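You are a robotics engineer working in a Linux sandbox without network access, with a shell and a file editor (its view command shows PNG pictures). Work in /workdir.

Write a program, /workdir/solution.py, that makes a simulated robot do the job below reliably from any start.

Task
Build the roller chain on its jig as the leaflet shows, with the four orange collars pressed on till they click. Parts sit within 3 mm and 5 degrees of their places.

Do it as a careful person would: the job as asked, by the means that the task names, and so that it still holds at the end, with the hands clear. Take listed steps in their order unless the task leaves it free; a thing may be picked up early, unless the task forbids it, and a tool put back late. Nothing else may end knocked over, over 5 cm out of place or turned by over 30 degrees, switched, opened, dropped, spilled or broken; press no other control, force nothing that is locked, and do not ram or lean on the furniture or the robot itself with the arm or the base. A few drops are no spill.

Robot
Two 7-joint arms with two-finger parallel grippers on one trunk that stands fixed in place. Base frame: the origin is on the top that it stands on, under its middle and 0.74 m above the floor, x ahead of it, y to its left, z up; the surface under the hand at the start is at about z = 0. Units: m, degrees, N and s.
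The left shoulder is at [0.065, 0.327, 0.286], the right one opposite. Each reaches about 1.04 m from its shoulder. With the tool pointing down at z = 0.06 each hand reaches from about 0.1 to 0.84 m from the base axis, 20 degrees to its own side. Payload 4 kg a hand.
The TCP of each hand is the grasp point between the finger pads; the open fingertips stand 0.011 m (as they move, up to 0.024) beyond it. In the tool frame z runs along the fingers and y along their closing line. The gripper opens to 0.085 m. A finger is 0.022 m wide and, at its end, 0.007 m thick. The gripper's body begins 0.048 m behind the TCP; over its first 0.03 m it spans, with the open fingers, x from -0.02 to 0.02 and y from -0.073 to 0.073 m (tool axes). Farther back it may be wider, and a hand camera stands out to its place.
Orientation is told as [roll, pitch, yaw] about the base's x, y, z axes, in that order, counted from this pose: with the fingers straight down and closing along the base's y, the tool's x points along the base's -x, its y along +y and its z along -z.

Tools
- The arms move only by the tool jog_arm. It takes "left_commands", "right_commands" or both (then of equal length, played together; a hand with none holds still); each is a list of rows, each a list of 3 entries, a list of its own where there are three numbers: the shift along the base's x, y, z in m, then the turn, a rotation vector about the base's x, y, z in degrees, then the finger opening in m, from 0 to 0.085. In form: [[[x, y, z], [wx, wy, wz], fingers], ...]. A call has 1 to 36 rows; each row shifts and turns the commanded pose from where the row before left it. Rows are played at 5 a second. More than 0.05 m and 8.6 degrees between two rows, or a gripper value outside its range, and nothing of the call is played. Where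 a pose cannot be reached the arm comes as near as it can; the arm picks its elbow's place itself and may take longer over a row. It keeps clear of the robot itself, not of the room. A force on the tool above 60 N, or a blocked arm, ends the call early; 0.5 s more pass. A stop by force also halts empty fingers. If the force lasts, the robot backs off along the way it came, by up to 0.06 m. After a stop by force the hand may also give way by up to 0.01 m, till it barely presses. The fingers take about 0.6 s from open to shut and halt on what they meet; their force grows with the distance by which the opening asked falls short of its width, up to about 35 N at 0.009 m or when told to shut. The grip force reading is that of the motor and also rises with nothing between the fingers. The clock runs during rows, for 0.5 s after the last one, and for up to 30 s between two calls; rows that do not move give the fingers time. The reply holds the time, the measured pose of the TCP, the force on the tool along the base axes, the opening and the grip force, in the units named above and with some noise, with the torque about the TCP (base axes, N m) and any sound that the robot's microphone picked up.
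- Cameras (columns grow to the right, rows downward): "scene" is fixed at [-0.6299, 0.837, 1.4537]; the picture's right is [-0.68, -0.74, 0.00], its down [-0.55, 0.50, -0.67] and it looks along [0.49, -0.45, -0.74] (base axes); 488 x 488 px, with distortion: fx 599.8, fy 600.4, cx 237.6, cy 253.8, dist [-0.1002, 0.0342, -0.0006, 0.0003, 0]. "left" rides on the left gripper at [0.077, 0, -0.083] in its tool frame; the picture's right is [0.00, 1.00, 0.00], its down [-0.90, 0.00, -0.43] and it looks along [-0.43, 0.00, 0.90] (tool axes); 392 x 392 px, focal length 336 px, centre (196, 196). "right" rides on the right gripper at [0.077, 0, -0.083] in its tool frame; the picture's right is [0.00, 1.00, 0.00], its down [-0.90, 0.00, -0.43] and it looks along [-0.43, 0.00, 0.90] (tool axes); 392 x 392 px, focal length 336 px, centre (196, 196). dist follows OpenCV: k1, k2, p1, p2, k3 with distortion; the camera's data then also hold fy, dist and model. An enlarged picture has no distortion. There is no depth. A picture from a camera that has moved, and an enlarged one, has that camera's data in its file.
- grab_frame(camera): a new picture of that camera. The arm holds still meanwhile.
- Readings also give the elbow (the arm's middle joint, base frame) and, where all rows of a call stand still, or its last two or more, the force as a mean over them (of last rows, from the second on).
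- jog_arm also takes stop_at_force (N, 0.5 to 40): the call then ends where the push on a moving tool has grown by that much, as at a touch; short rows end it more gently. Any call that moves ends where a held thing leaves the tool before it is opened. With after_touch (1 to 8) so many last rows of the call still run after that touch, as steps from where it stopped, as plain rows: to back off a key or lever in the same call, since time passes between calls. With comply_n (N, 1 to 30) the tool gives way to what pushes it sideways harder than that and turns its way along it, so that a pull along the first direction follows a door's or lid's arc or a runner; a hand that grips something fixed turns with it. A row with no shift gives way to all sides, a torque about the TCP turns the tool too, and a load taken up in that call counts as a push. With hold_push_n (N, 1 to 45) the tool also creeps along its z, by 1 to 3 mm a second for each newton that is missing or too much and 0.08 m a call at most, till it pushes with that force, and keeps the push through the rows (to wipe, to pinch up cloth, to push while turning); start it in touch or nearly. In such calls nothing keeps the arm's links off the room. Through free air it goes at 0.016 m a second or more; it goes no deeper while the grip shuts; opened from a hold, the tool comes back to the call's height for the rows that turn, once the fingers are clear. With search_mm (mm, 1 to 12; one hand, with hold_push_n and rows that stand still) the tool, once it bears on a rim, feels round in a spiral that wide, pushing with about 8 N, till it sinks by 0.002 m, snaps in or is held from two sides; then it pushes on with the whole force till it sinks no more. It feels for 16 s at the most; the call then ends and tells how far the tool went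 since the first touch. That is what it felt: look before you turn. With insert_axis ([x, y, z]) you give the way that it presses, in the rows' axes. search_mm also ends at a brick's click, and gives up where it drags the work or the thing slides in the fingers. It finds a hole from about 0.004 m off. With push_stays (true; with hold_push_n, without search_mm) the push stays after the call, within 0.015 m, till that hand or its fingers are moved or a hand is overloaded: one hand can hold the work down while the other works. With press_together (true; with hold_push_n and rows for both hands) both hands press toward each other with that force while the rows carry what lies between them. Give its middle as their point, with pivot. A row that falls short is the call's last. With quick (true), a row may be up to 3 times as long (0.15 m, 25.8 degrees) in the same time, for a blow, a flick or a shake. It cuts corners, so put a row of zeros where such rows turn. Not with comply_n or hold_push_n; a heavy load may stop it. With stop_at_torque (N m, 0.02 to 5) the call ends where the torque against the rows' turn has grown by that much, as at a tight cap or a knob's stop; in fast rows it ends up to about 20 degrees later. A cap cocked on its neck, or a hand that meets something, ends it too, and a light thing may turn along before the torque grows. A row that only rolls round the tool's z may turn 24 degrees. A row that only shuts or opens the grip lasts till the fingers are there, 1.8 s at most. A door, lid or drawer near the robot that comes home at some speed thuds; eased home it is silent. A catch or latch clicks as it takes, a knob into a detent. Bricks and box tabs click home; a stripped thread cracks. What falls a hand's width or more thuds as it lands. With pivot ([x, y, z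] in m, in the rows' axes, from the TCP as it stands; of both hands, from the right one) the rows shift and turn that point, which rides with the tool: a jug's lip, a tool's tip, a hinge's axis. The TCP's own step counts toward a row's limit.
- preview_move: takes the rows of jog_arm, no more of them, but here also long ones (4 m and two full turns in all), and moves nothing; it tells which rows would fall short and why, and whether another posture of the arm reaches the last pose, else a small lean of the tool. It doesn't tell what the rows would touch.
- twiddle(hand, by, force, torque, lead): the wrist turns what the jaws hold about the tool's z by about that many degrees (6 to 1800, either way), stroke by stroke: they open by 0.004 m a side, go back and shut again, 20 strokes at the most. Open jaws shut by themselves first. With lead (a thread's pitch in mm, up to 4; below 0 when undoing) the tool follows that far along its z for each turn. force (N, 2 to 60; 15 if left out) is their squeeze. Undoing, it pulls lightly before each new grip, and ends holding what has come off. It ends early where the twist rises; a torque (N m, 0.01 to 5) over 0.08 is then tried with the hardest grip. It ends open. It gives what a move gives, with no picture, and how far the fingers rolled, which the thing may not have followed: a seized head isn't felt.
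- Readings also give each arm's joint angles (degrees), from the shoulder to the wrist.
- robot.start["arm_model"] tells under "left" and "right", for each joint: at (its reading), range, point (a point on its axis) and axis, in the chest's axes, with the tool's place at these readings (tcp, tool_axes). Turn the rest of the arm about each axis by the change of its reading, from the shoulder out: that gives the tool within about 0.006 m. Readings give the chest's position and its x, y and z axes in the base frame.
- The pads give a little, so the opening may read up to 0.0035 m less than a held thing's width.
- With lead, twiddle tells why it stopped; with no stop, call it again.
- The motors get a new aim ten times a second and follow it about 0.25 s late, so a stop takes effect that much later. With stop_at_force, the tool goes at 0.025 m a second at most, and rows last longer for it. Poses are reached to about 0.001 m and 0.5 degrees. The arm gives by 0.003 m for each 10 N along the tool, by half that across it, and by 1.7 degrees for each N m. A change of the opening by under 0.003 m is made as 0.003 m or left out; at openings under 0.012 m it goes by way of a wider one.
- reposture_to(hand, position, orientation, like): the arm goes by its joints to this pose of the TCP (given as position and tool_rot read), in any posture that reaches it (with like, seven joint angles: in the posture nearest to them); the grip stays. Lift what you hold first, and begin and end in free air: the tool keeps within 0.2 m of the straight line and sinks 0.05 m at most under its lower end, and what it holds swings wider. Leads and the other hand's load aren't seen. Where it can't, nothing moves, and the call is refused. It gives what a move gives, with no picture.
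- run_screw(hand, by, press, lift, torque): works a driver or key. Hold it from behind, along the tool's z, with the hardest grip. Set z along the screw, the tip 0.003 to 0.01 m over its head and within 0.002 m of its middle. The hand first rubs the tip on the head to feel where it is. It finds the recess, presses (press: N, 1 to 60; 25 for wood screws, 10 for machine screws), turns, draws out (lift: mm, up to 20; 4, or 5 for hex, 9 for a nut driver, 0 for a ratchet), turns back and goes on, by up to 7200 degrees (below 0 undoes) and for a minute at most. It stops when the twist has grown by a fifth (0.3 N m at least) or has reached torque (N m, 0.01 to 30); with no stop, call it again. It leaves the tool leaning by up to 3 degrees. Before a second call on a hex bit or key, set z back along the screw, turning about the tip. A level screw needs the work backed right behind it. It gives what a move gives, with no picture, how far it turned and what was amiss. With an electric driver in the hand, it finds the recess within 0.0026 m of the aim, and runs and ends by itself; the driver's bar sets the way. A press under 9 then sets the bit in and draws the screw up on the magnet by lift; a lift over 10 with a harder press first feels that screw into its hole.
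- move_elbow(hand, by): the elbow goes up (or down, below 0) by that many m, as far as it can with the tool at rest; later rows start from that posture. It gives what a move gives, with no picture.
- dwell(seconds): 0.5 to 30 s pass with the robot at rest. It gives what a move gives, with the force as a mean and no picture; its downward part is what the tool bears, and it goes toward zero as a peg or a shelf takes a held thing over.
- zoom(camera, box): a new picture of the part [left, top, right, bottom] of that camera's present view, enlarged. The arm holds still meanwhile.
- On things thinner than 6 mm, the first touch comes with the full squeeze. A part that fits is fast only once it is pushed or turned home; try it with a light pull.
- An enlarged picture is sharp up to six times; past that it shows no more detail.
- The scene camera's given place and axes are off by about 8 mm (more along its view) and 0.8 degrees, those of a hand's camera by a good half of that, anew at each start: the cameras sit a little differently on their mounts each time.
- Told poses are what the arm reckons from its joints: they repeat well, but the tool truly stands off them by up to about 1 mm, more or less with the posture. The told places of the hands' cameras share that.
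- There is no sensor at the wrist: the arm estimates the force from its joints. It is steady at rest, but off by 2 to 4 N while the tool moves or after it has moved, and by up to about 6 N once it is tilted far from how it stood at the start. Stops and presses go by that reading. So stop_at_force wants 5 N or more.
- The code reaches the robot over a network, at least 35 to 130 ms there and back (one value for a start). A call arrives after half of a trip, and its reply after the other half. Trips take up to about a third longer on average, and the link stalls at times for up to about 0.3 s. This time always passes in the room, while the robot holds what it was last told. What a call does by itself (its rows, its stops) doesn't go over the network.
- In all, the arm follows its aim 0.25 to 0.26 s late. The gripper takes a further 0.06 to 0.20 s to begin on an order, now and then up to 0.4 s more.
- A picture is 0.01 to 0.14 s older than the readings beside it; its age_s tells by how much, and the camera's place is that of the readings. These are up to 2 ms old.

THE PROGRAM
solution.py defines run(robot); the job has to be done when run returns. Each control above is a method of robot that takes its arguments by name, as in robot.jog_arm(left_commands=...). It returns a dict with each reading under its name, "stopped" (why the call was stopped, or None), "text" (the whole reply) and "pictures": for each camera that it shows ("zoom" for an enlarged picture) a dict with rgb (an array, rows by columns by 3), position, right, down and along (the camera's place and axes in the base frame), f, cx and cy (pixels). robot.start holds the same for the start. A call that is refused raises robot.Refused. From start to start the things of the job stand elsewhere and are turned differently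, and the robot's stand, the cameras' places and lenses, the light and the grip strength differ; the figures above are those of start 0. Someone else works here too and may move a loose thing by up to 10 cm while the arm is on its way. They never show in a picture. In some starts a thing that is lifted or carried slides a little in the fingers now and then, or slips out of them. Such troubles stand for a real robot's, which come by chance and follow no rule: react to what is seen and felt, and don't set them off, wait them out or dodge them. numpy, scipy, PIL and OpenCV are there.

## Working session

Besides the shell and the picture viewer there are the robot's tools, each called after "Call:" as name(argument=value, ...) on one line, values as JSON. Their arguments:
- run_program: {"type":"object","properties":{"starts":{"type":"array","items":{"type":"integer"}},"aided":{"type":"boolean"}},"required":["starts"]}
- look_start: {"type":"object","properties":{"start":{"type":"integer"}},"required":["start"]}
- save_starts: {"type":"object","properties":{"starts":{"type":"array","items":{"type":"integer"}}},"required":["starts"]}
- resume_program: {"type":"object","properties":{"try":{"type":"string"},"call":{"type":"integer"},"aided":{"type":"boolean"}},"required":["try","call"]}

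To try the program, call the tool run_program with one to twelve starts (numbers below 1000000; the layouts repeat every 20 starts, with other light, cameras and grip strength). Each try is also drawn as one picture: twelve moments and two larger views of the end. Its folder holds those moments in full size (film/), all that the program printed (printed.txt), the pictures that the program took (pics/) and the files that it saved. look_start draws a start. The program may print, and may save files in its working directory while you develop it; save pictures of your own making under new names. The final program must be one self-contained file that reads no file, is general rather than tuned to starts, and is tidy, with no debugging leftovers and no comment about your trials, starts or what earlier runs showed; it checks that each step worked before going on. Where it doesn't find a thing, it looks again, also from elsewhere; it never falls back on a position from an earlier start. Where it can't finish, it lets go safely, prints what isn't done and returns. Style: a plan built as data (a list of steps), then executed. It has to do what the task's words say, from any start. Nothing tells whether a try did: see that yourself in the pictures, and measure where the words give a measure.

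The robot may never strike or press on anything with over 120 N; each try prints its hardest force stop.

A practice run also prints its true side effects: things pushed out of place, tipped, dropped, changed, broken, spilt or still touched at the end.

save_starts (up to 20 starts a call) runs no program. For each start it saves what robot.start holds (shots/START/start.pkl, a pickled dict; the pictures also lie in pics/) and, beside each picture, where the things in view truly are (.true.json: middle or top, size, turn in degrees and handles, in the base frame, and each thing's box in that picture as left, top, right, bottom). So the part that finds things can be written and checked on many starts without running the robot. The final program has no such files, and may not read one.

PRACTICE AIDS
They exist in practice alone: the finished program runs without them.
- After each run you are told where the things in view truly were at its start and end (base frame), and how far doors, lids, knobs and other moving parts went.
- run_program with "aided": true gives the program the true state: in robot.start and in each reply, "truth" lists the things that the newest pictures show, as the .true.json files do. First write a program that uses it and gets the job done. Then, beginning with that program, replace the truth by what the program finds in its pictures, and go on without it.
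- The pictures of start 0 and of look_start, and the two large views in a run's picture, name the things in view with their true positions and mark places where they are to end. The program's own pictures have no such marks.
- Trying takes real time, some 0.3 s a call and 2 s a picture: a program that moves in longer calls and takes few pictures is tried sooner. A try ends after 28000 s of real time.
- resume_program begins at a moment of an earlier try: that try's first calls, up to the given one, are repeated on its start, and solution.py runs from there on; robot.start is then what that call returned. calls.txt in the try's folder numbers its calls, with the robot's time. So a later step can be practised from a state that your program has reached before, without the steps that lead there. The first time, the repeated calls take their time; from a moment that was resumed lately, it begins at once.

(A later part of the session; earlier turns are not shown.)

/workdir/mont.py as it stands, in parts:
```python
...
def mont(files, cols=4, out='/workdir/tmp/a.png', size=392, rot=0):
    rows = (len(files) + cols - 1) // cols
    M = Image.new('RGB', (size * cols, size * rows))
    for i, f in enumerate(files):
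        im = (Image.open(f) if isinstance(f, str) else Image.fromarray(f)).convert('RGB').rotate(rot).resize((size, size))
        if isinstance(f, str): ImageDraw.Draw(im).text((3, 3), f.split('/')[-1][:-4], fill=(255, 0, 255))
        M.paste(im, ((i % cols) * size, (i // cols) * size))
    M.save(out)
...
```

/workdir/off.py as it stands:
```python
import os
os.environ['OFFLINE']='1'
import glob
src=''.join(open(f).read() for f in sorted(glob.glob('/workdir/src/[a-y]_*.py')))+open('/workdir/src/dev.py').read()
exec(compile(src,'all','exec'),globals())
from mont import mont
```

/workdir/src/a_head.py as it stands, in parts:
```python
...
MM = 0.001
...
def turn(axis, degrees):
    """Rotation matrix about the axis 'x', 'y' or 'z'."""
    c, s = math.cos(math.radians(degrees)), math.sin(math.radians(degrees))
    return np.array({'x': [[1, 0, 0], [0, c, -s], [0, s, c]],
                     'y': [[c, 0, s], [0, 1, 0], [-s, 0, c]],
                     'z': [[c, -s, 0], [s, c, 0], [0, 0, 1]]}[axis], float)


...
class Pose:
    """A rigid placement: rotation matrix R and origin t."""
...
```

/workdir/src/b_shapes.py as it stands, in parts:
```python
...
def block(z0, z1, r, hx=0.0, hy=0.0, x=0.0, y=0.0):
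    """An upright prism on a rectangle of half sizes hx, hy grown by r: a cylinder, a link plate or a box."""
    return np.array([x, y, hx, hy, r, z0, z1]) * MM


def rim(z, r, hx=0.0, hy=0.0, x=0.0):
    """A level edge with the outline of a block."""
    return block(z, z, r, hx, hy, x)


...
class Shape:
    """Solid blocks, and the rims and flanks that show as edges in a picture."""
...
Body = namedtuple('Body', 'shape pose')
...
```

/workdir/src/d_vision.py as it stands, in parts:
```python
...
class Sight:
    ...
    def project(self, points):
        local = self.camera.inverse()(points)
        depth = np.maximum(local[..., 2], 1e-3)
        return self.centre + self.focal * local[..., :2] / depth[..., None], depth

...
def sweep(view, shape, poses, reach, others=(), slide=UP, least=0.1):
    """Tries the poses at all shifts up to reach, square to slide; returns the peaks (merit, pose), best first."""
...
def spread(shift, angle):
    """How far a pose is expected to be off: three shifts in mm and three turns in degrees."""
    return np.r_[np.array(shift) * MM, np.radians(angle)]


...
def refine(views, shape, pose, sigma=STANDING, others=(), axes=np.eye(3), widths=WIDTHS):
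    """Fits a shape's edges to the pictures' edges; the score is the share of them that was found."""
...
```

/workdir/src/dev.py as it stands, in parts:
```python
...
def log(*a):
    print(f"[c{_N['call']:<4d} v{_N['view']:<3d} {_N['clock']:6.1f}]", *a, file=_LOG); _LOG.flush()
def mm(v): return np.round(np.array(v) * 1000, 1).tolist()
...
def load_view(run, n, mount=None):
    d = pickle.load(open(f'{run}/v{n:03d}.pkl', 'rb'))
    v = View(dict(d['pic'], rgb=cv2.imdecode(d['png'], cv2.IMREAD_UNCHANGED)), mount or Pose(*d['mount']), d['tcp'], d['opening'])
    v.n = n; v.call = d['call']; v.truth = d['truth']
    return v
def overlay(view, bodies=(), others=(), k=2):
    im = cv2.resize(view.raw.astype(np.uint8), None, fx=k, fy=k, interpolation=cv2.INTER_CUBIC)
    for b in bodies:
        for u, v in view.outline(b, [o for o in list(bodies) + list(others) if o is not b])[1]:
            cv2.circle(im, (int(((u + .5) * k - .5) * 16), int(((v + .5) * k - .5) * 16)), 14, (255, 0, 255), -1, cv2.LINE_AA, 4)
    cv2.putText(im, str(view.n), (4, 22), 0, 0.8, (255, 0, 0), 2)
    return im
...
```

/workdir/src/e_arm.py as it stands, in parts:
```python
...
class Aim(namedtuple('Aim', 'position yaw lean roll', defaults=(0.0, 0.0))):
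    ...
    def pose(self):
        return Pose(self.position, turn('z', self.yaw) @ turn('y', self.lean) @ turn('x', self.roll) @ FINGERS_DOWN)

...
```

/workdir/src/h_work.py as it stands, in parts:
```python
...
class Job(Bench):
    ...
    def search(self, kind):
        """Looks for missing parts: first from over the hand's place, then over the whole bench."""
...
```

```bash
cd /workdir; sed -n 140,163p runs/019_start25/log.txt | cut -c1-330; python3 - <<'E'
from PIL import Image
ims=[Image.open(f'/workdir/runs/019_start25/film/{n}.png').convert('RGB') for n in ('09_347s','08_277s')]
print(ims[0].size)
W=sum(i.size[0] for i in ims); o=Image.new('RGB',(W,ims[0].size[1]))
x=0
for i in ims: o.paste(i,(x,0)); x+=i.size[0]
o.save('/workdir/tmp/a.png')
E
```

```text
[c146  v63   301.6]    > jog_arm None | head pan, tilt: [26.5, 53.2] [247.2, 650.8, 81.7]
[c147  v63   304.2]    > jog_arm None | head pan, tilt: [26.5, 53.2] [256.7, 534.3, 128.2]
[c148  v63   305.9]    > jog_arm None | head pan, tilt: [26.5, 53.2] / heard: thud [256.7, 534.3, 128.1]
[c149  v63   308.3]    > jog_arm None | head pan, tilt: [26.5, 53.2] [256.8, 534.6, 139.1]
[c150  v63   311.9]    > jog_arm None | head pan, tilt: [26.5, 53.2] [257.2, 501.2, 192.2]
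[c154  v67   311.9] DROP pin [256.7, 534.3, 127.5] views 63 [{'name': 'chain pin', 'centre': [0.298, 0.535, 0.008], 'size': [0.019, 0.019, 0.048], 'yaw': -14.0, 'tilt': 94, 'foot_top_z': [-0.006, 0.021]}]
[c155  v67   319.9]    > jog_arm None | head pan, tilt: [26.5, 53.2] [294.5, 540.4, 99.9]
[c156  v68   319.9] CLOSE 67
[c156  v68   319.9]    route 10 25.0
[c157  v68   328.5]    > jog_arm None | head pan, tilt: [26.5, 53.2] [294.8, 540.9, 247.3]
[c158  v68   330.2]    > jog_arm None | left hand out of reach, approached as far as the arm can: row 4 (row 4: joint 4, 5, 7 at its end (1 is at the shoulder); short by 0.01 m and 4.0 degrees) / head pan, tilt: [26.5, 53.2] [345.1, 564.4, 264.0]
[c158  v68   330.2]    miss 166.6 <[345.1, 564.4, 264.0] y-130.6 l45.0 r0.4> <[298.0, 535.0, 106.9] y120.0 l0.0 r0.0>
[c159  v68   338.3]    > jog_arm None | head pan, tilt: [26.5, 53.2] [319.5, 547.9, 181.6]
[c160  v68   342.7]    > jog_arm None | head pan, tilt: [26.5, 53.2] [297.3, 534.5, 108.2]
[c161  v69   342.7] CLOSE 68
[c161  v69   342.7] STEP peg 4
[c161  v69   342.7]   grasp 0.0 left <[271.4, 734.0, 64.8] y120.0 l0.0 r0.0>
[c162  v69   345.3]    > jog_arm None | head pan, tilt: [26.5, 53.2] [270.5, 733.3, 108.0]
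[c163  v70   345.3]    pinpoint [270.8, 733.5, 12.8] 0.4 0.85 err[-0.2, 0.5, -0.7] tilt 0
[c164  v70   346.8]    > jog_arm None | head pan, tilt: [26.5, 53.2] [270.5, 733.4, 106.8]
[c165  v71   346.8]    pinpoint [270.8, 733.6, 12.6] 0.8 0.84 err[-0.2, 0.6, -0.9] tilt 0
[c166  v71   350.3]    > jog_arm None | head pan, tilt: [26.5, 53.2] [270.7, 733.4, 64.9]
[c167  v71   351.9]    > jog_arm None | head pan, tilt: [26.5, 53.2] [270.7, 733.4, 64.8]
[c167  v71   351.9]    gripped 14.9 28.0 [-0.5, -0.9, -0.8] miss [-0.2, -0.1, 0.1]
(640, 400)
```

View /workdir/tmp/a.png

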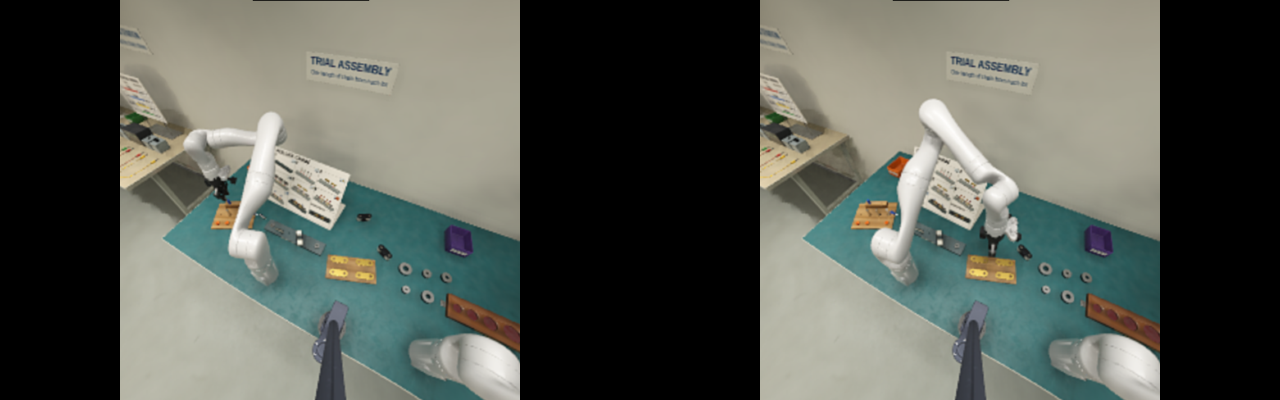

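```bash
cd /workdir; cat mont.py; cat > t11.py <<'E'
from off import *
import re
ims=[]
for s in (22,24,25,27):
    run=f'runs/019_start{s}'
    for l in open(run+'/log.txt'):
        m=re.search(r'CLOSE (\d+)',l)
        if m:
            v=load_view(run,int(m[1])); im=overlay(v,k=1); cv2.putText(im,str(s),(330,22),0,0.8,(255,0,0),2); ims.append(im)
print(len(ims))
mont(ims[:30],6,'tmp/a.png',260)
mont(ims[30:],6,'tmp/b.png',260)
E
python3 t11.py
```

```text
import sys
from PIL import Image, ImageDraw
def mont(files, cols=4, out='/workdir/tmp/a.png', size=392, rot=0):
    rows = (len(files) + cols - 1) // cols
    M = Image.new('RGB', (size * cols, size * rows))
    for i, f in enumerate(files):
        im = (Image.open(f) if isinstance(f, str) else Image.fromarray(f)).convert('RGB').rotate(rot).resize((size, size))
        if isinstance(f, str): ImageDraw.Draw(im).text((3, 3), f.split('/')[-1][:-4], fill=(255, 0, 255))
        M.paste(im, ((i % cols) * size, (i // cols) * size))
    M.save(out)
if __name__ == '__main__':
    mont(sys.argv[4:], int(sys.argv[1]), size=int(sys.argv[2]), rot=int(sys.argv[3]))
49
```

View /workdir/tmp/a.png

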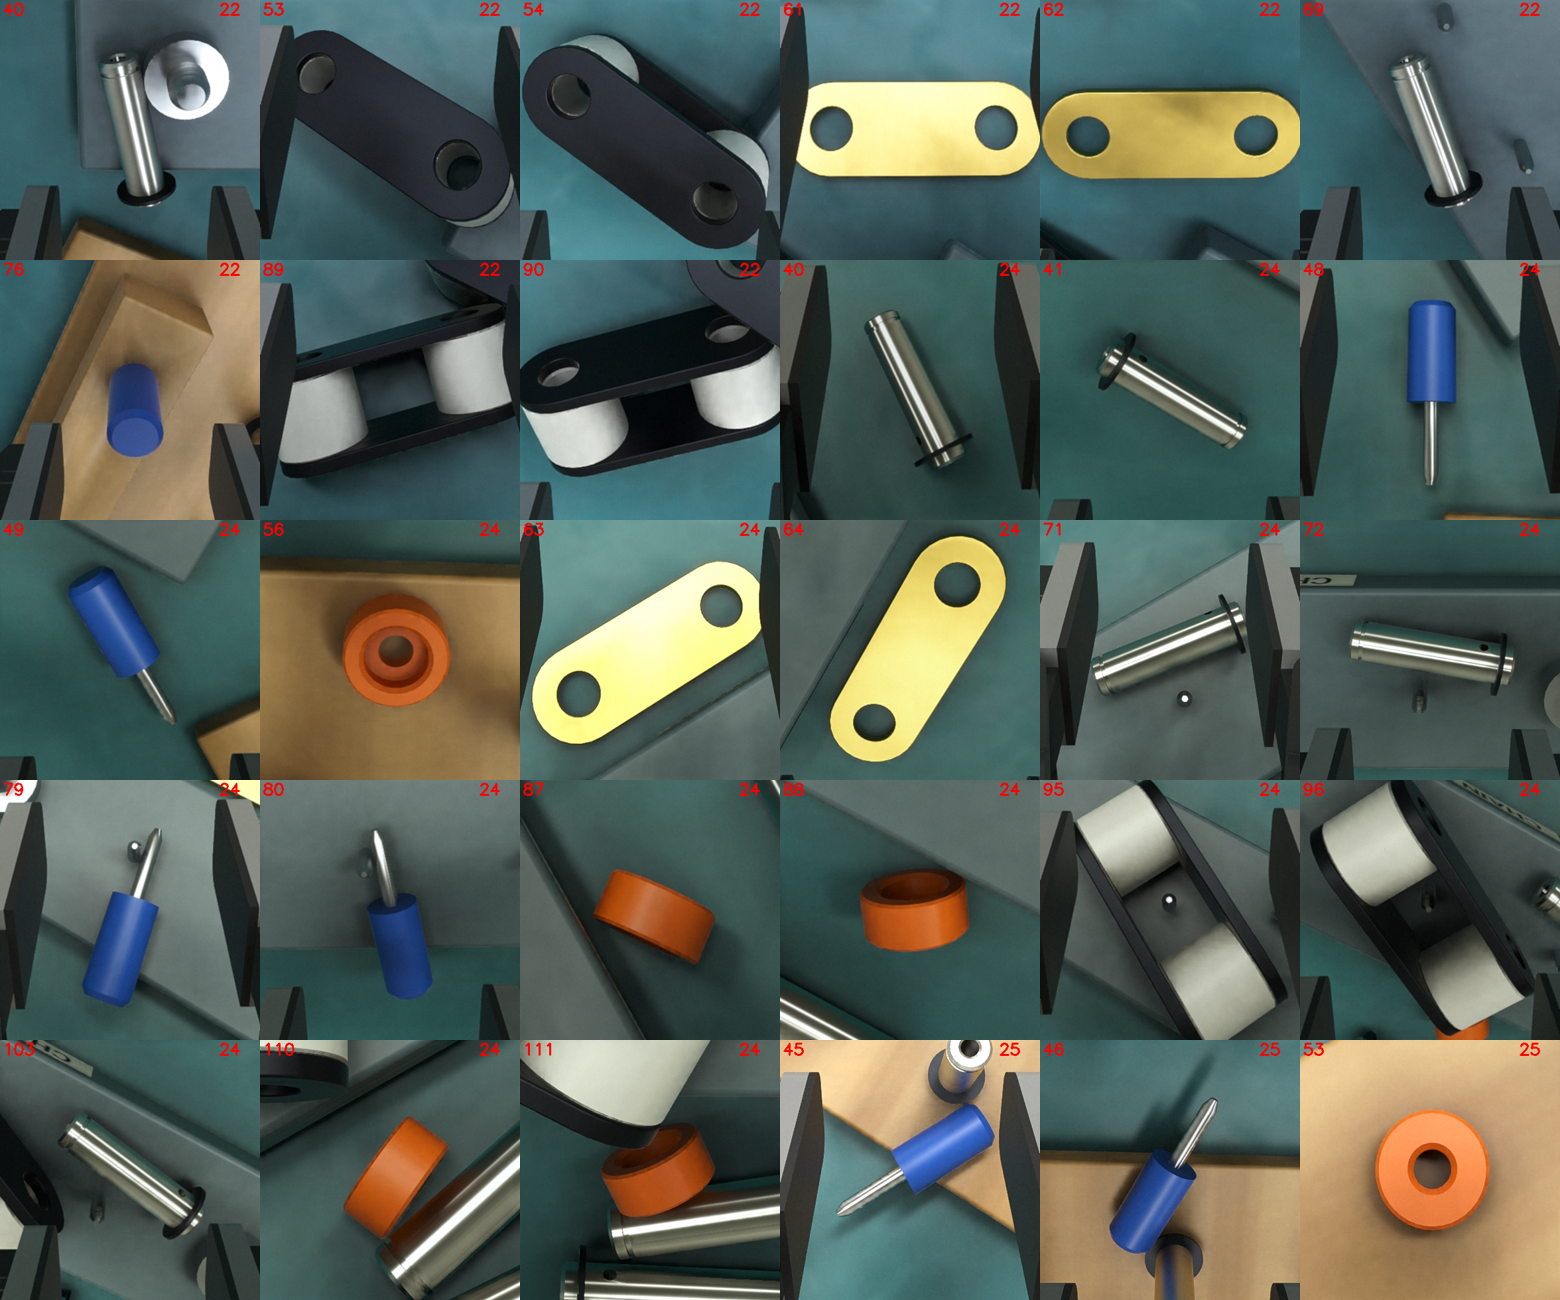

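View /workdir/tmp/b.png

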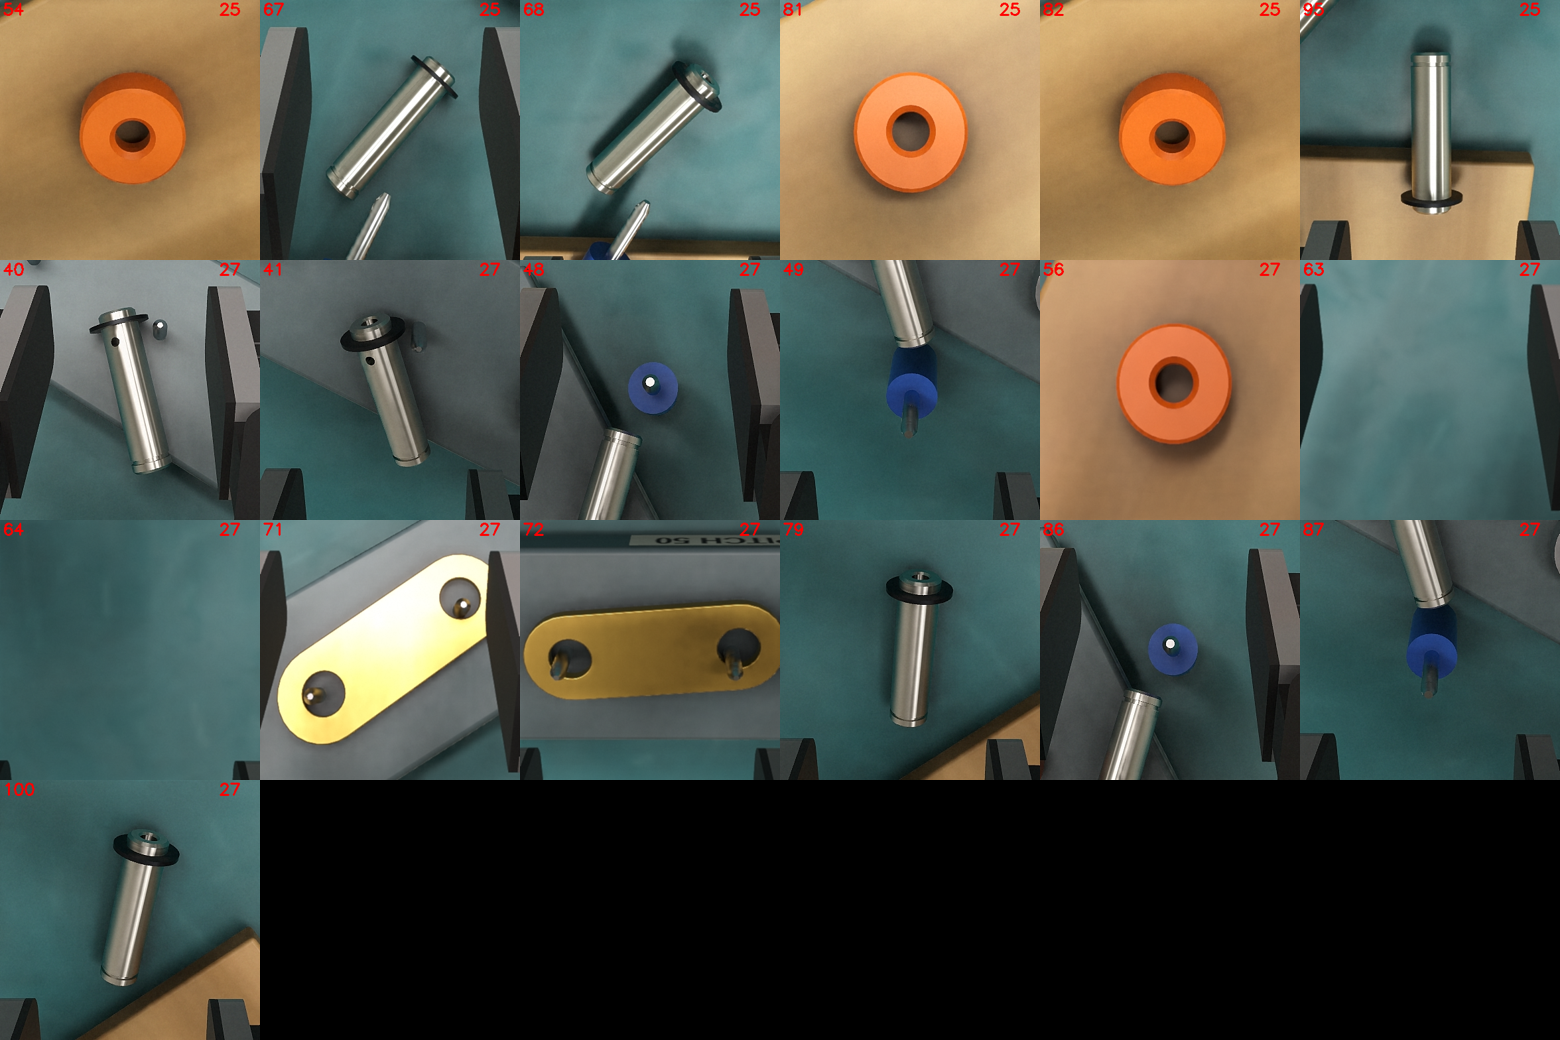

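```bash
cd /workdir; cp -r src src_bak_1; cat > t12.py <<'E'
from off import *
# fit lying pins with a candidate model and print per-rim residuals
def model(rims, flanks): return Shape([block(0, 3.2, 5.9), block(3.3, 4.3, 9.4), block(4.4, 47.1, 5.9), block(48, 48, 0)], rims, flanks, spacing=MM)
rims=[rim(4.4, 9.52), rim(3.2,9.52), rim(4.6, 6), rim(47.1, 6), rim(48, 5.2), rim(48, 3.03), rim(47.35, 2.45), rim(0.9,6), rim(0,5.2), rim(0,3)]
sh=model(rims,[block(6,43,6)])
ims=[]
for s,n in ((24,40),(24,41),(24,71),(24,72),(25,67),(25,68),(25,95),(27,40),(27,41),(27,79),(27,100),(22,69)):
    v=load_view(f'runs/019_start{s}',n)
    t=min([t for t in v.truth if t['name']=='chain pin'],key=lambda t:np.linalg.norm(v.project(np.array(t['centre']))[0]-196))
    poses=[]
    for yaw in range(0,360,4):
        R=turn('z',yaw)@turn('x',t['tilt']); poses.append(Pose(np.array(t['centre'])-R@(0,0,0.024),R))
    pk=sweep(v,sh,poses,0.006)
    fits=[refine([v],sh,p,spread((10,10,5),(5,5,10))) for _,p in pk[:8]]
    f=max(fits,key=lambda f:f.score); f=refine([v],sh,f.pose,spread((10,10,5),(5,5,10)))
    print(s,n,round(f.score,2),mm(f.pose((0,0,0.024))-t['centre']),round(f.pose.tilt,1),t['tilt'], [round(x.score,2) for x in fits])
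    ims.append(overlay(v,[Body(sh,f.pose)],k=2))
mont(ims,4,'tmp/a.png',480)
E
python3 t12.py
```

```text
24 40 0.57 [0.1, 0.6, 0.1] 93.8 94 [np.float64(0.57), np.float64(0.49), np.float64(0.37), np.float64(0.31), np.float64(0.22), np.float64(0.3), np.float64(0.24), np.float64(0.21)]
24 41 0.57 [0.7, 1.1, -0.8] 93.5 94 [np.float64(0.58), np.float64(0.29), np.float64(0.26), np.float64(0.4), np.float64(0.21), np.float64(0.22), np.float64(0.16), np.float64(0.21)]
24 71 0.57 [-0.1, 0.0, -1.1] 94.4 94 [np.float64(0.27), np.float64(0.57), np.float64(0.25), np.float64(0.43), np.float64(0.56), np.float64(0.18), np.float64(0.26), np.float64(0.3)]
24 72 0.58 [0.1, 0.1, -1.2] 94.2 94 [np.float64(0.57), np.float64(0.56), np.float64(0.35), np.float64(0.32), np.float64(0.29), np.float64(0.21), np.float64(0.23), np.float64(0.28)]
25 67 0.65 [0.4, 0.1, -1.0] 94.7 94 [np.float64(0.65), np.float64(0.5), np.float64(0.43), np.float64(0.35), np.float64(0.34), np.float64(0.29), np.float64(0.27), np.float64(0.29)]
25 68 0.74 [0.0, 0.4, -1.2] 93.7 94 [np.float64(0.74), np.float64(0.52), np.float64(0.35), np.float64(0.26), np.float64(0.24), np.float64(0.28), np.float64(0.22), np.float64(0.21)]
25 95 0.75 [-0.3, 0.7, -1.4] 108.2 107 [np.float64(0.69), np.float64(0.75), np.float64(0.59), np.float64(0.41), np.float64(0.33), np.float64(0.36), np.float64(0.27), np.float64(0.23)]
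27 40 0.69 [-0.0, 0.2, -0.2] 94.0 94 [np.float64(0.69), np.float64(0.52), np.float64(0.45), np.float64(0.38), np.float64(0.09), np.float64(0.12), np.float64(0.26), np.float64(0.22)]
27 41 0.7 [0.2, 0.3, -0.2] 94.3 94 [np.float64(0.7), np.float64(0.55), np.float64(0.32), np.float64(0.35), np.float64(0.32), np.float64(0.2), np.float64(0.28), np.float64(0.21)]
27 79 0.72 [-0.4, 0.1, -0.4] 93.9 94 [np.float64(0.73), np.float64(0.54), np.float64(0.42), np.float64(0.33), np.float64(0.32), np.float64(0.19), np.float64(0.22), np.float64(0.25)]
27 100 0.71 [-0.1, -0.2, -0.8] 93.9 94 [np.float64(0.62), np.float64(0.65), np.float64(0.36), np.float64(0.33), np.float64(0.28), np.float64(0.31), np.float64(0.2), np.float64(0.26)]
22 69 0.63 [-0.1, 0.5, -2.3] 94.5 94 [np.float64(0.46), np.float64(0.55), np.float64(0.38), np.float64(0.37), np.float64(0.3), np.float64(0.3), np.float64(0.22), np.float64(0.17)]
```

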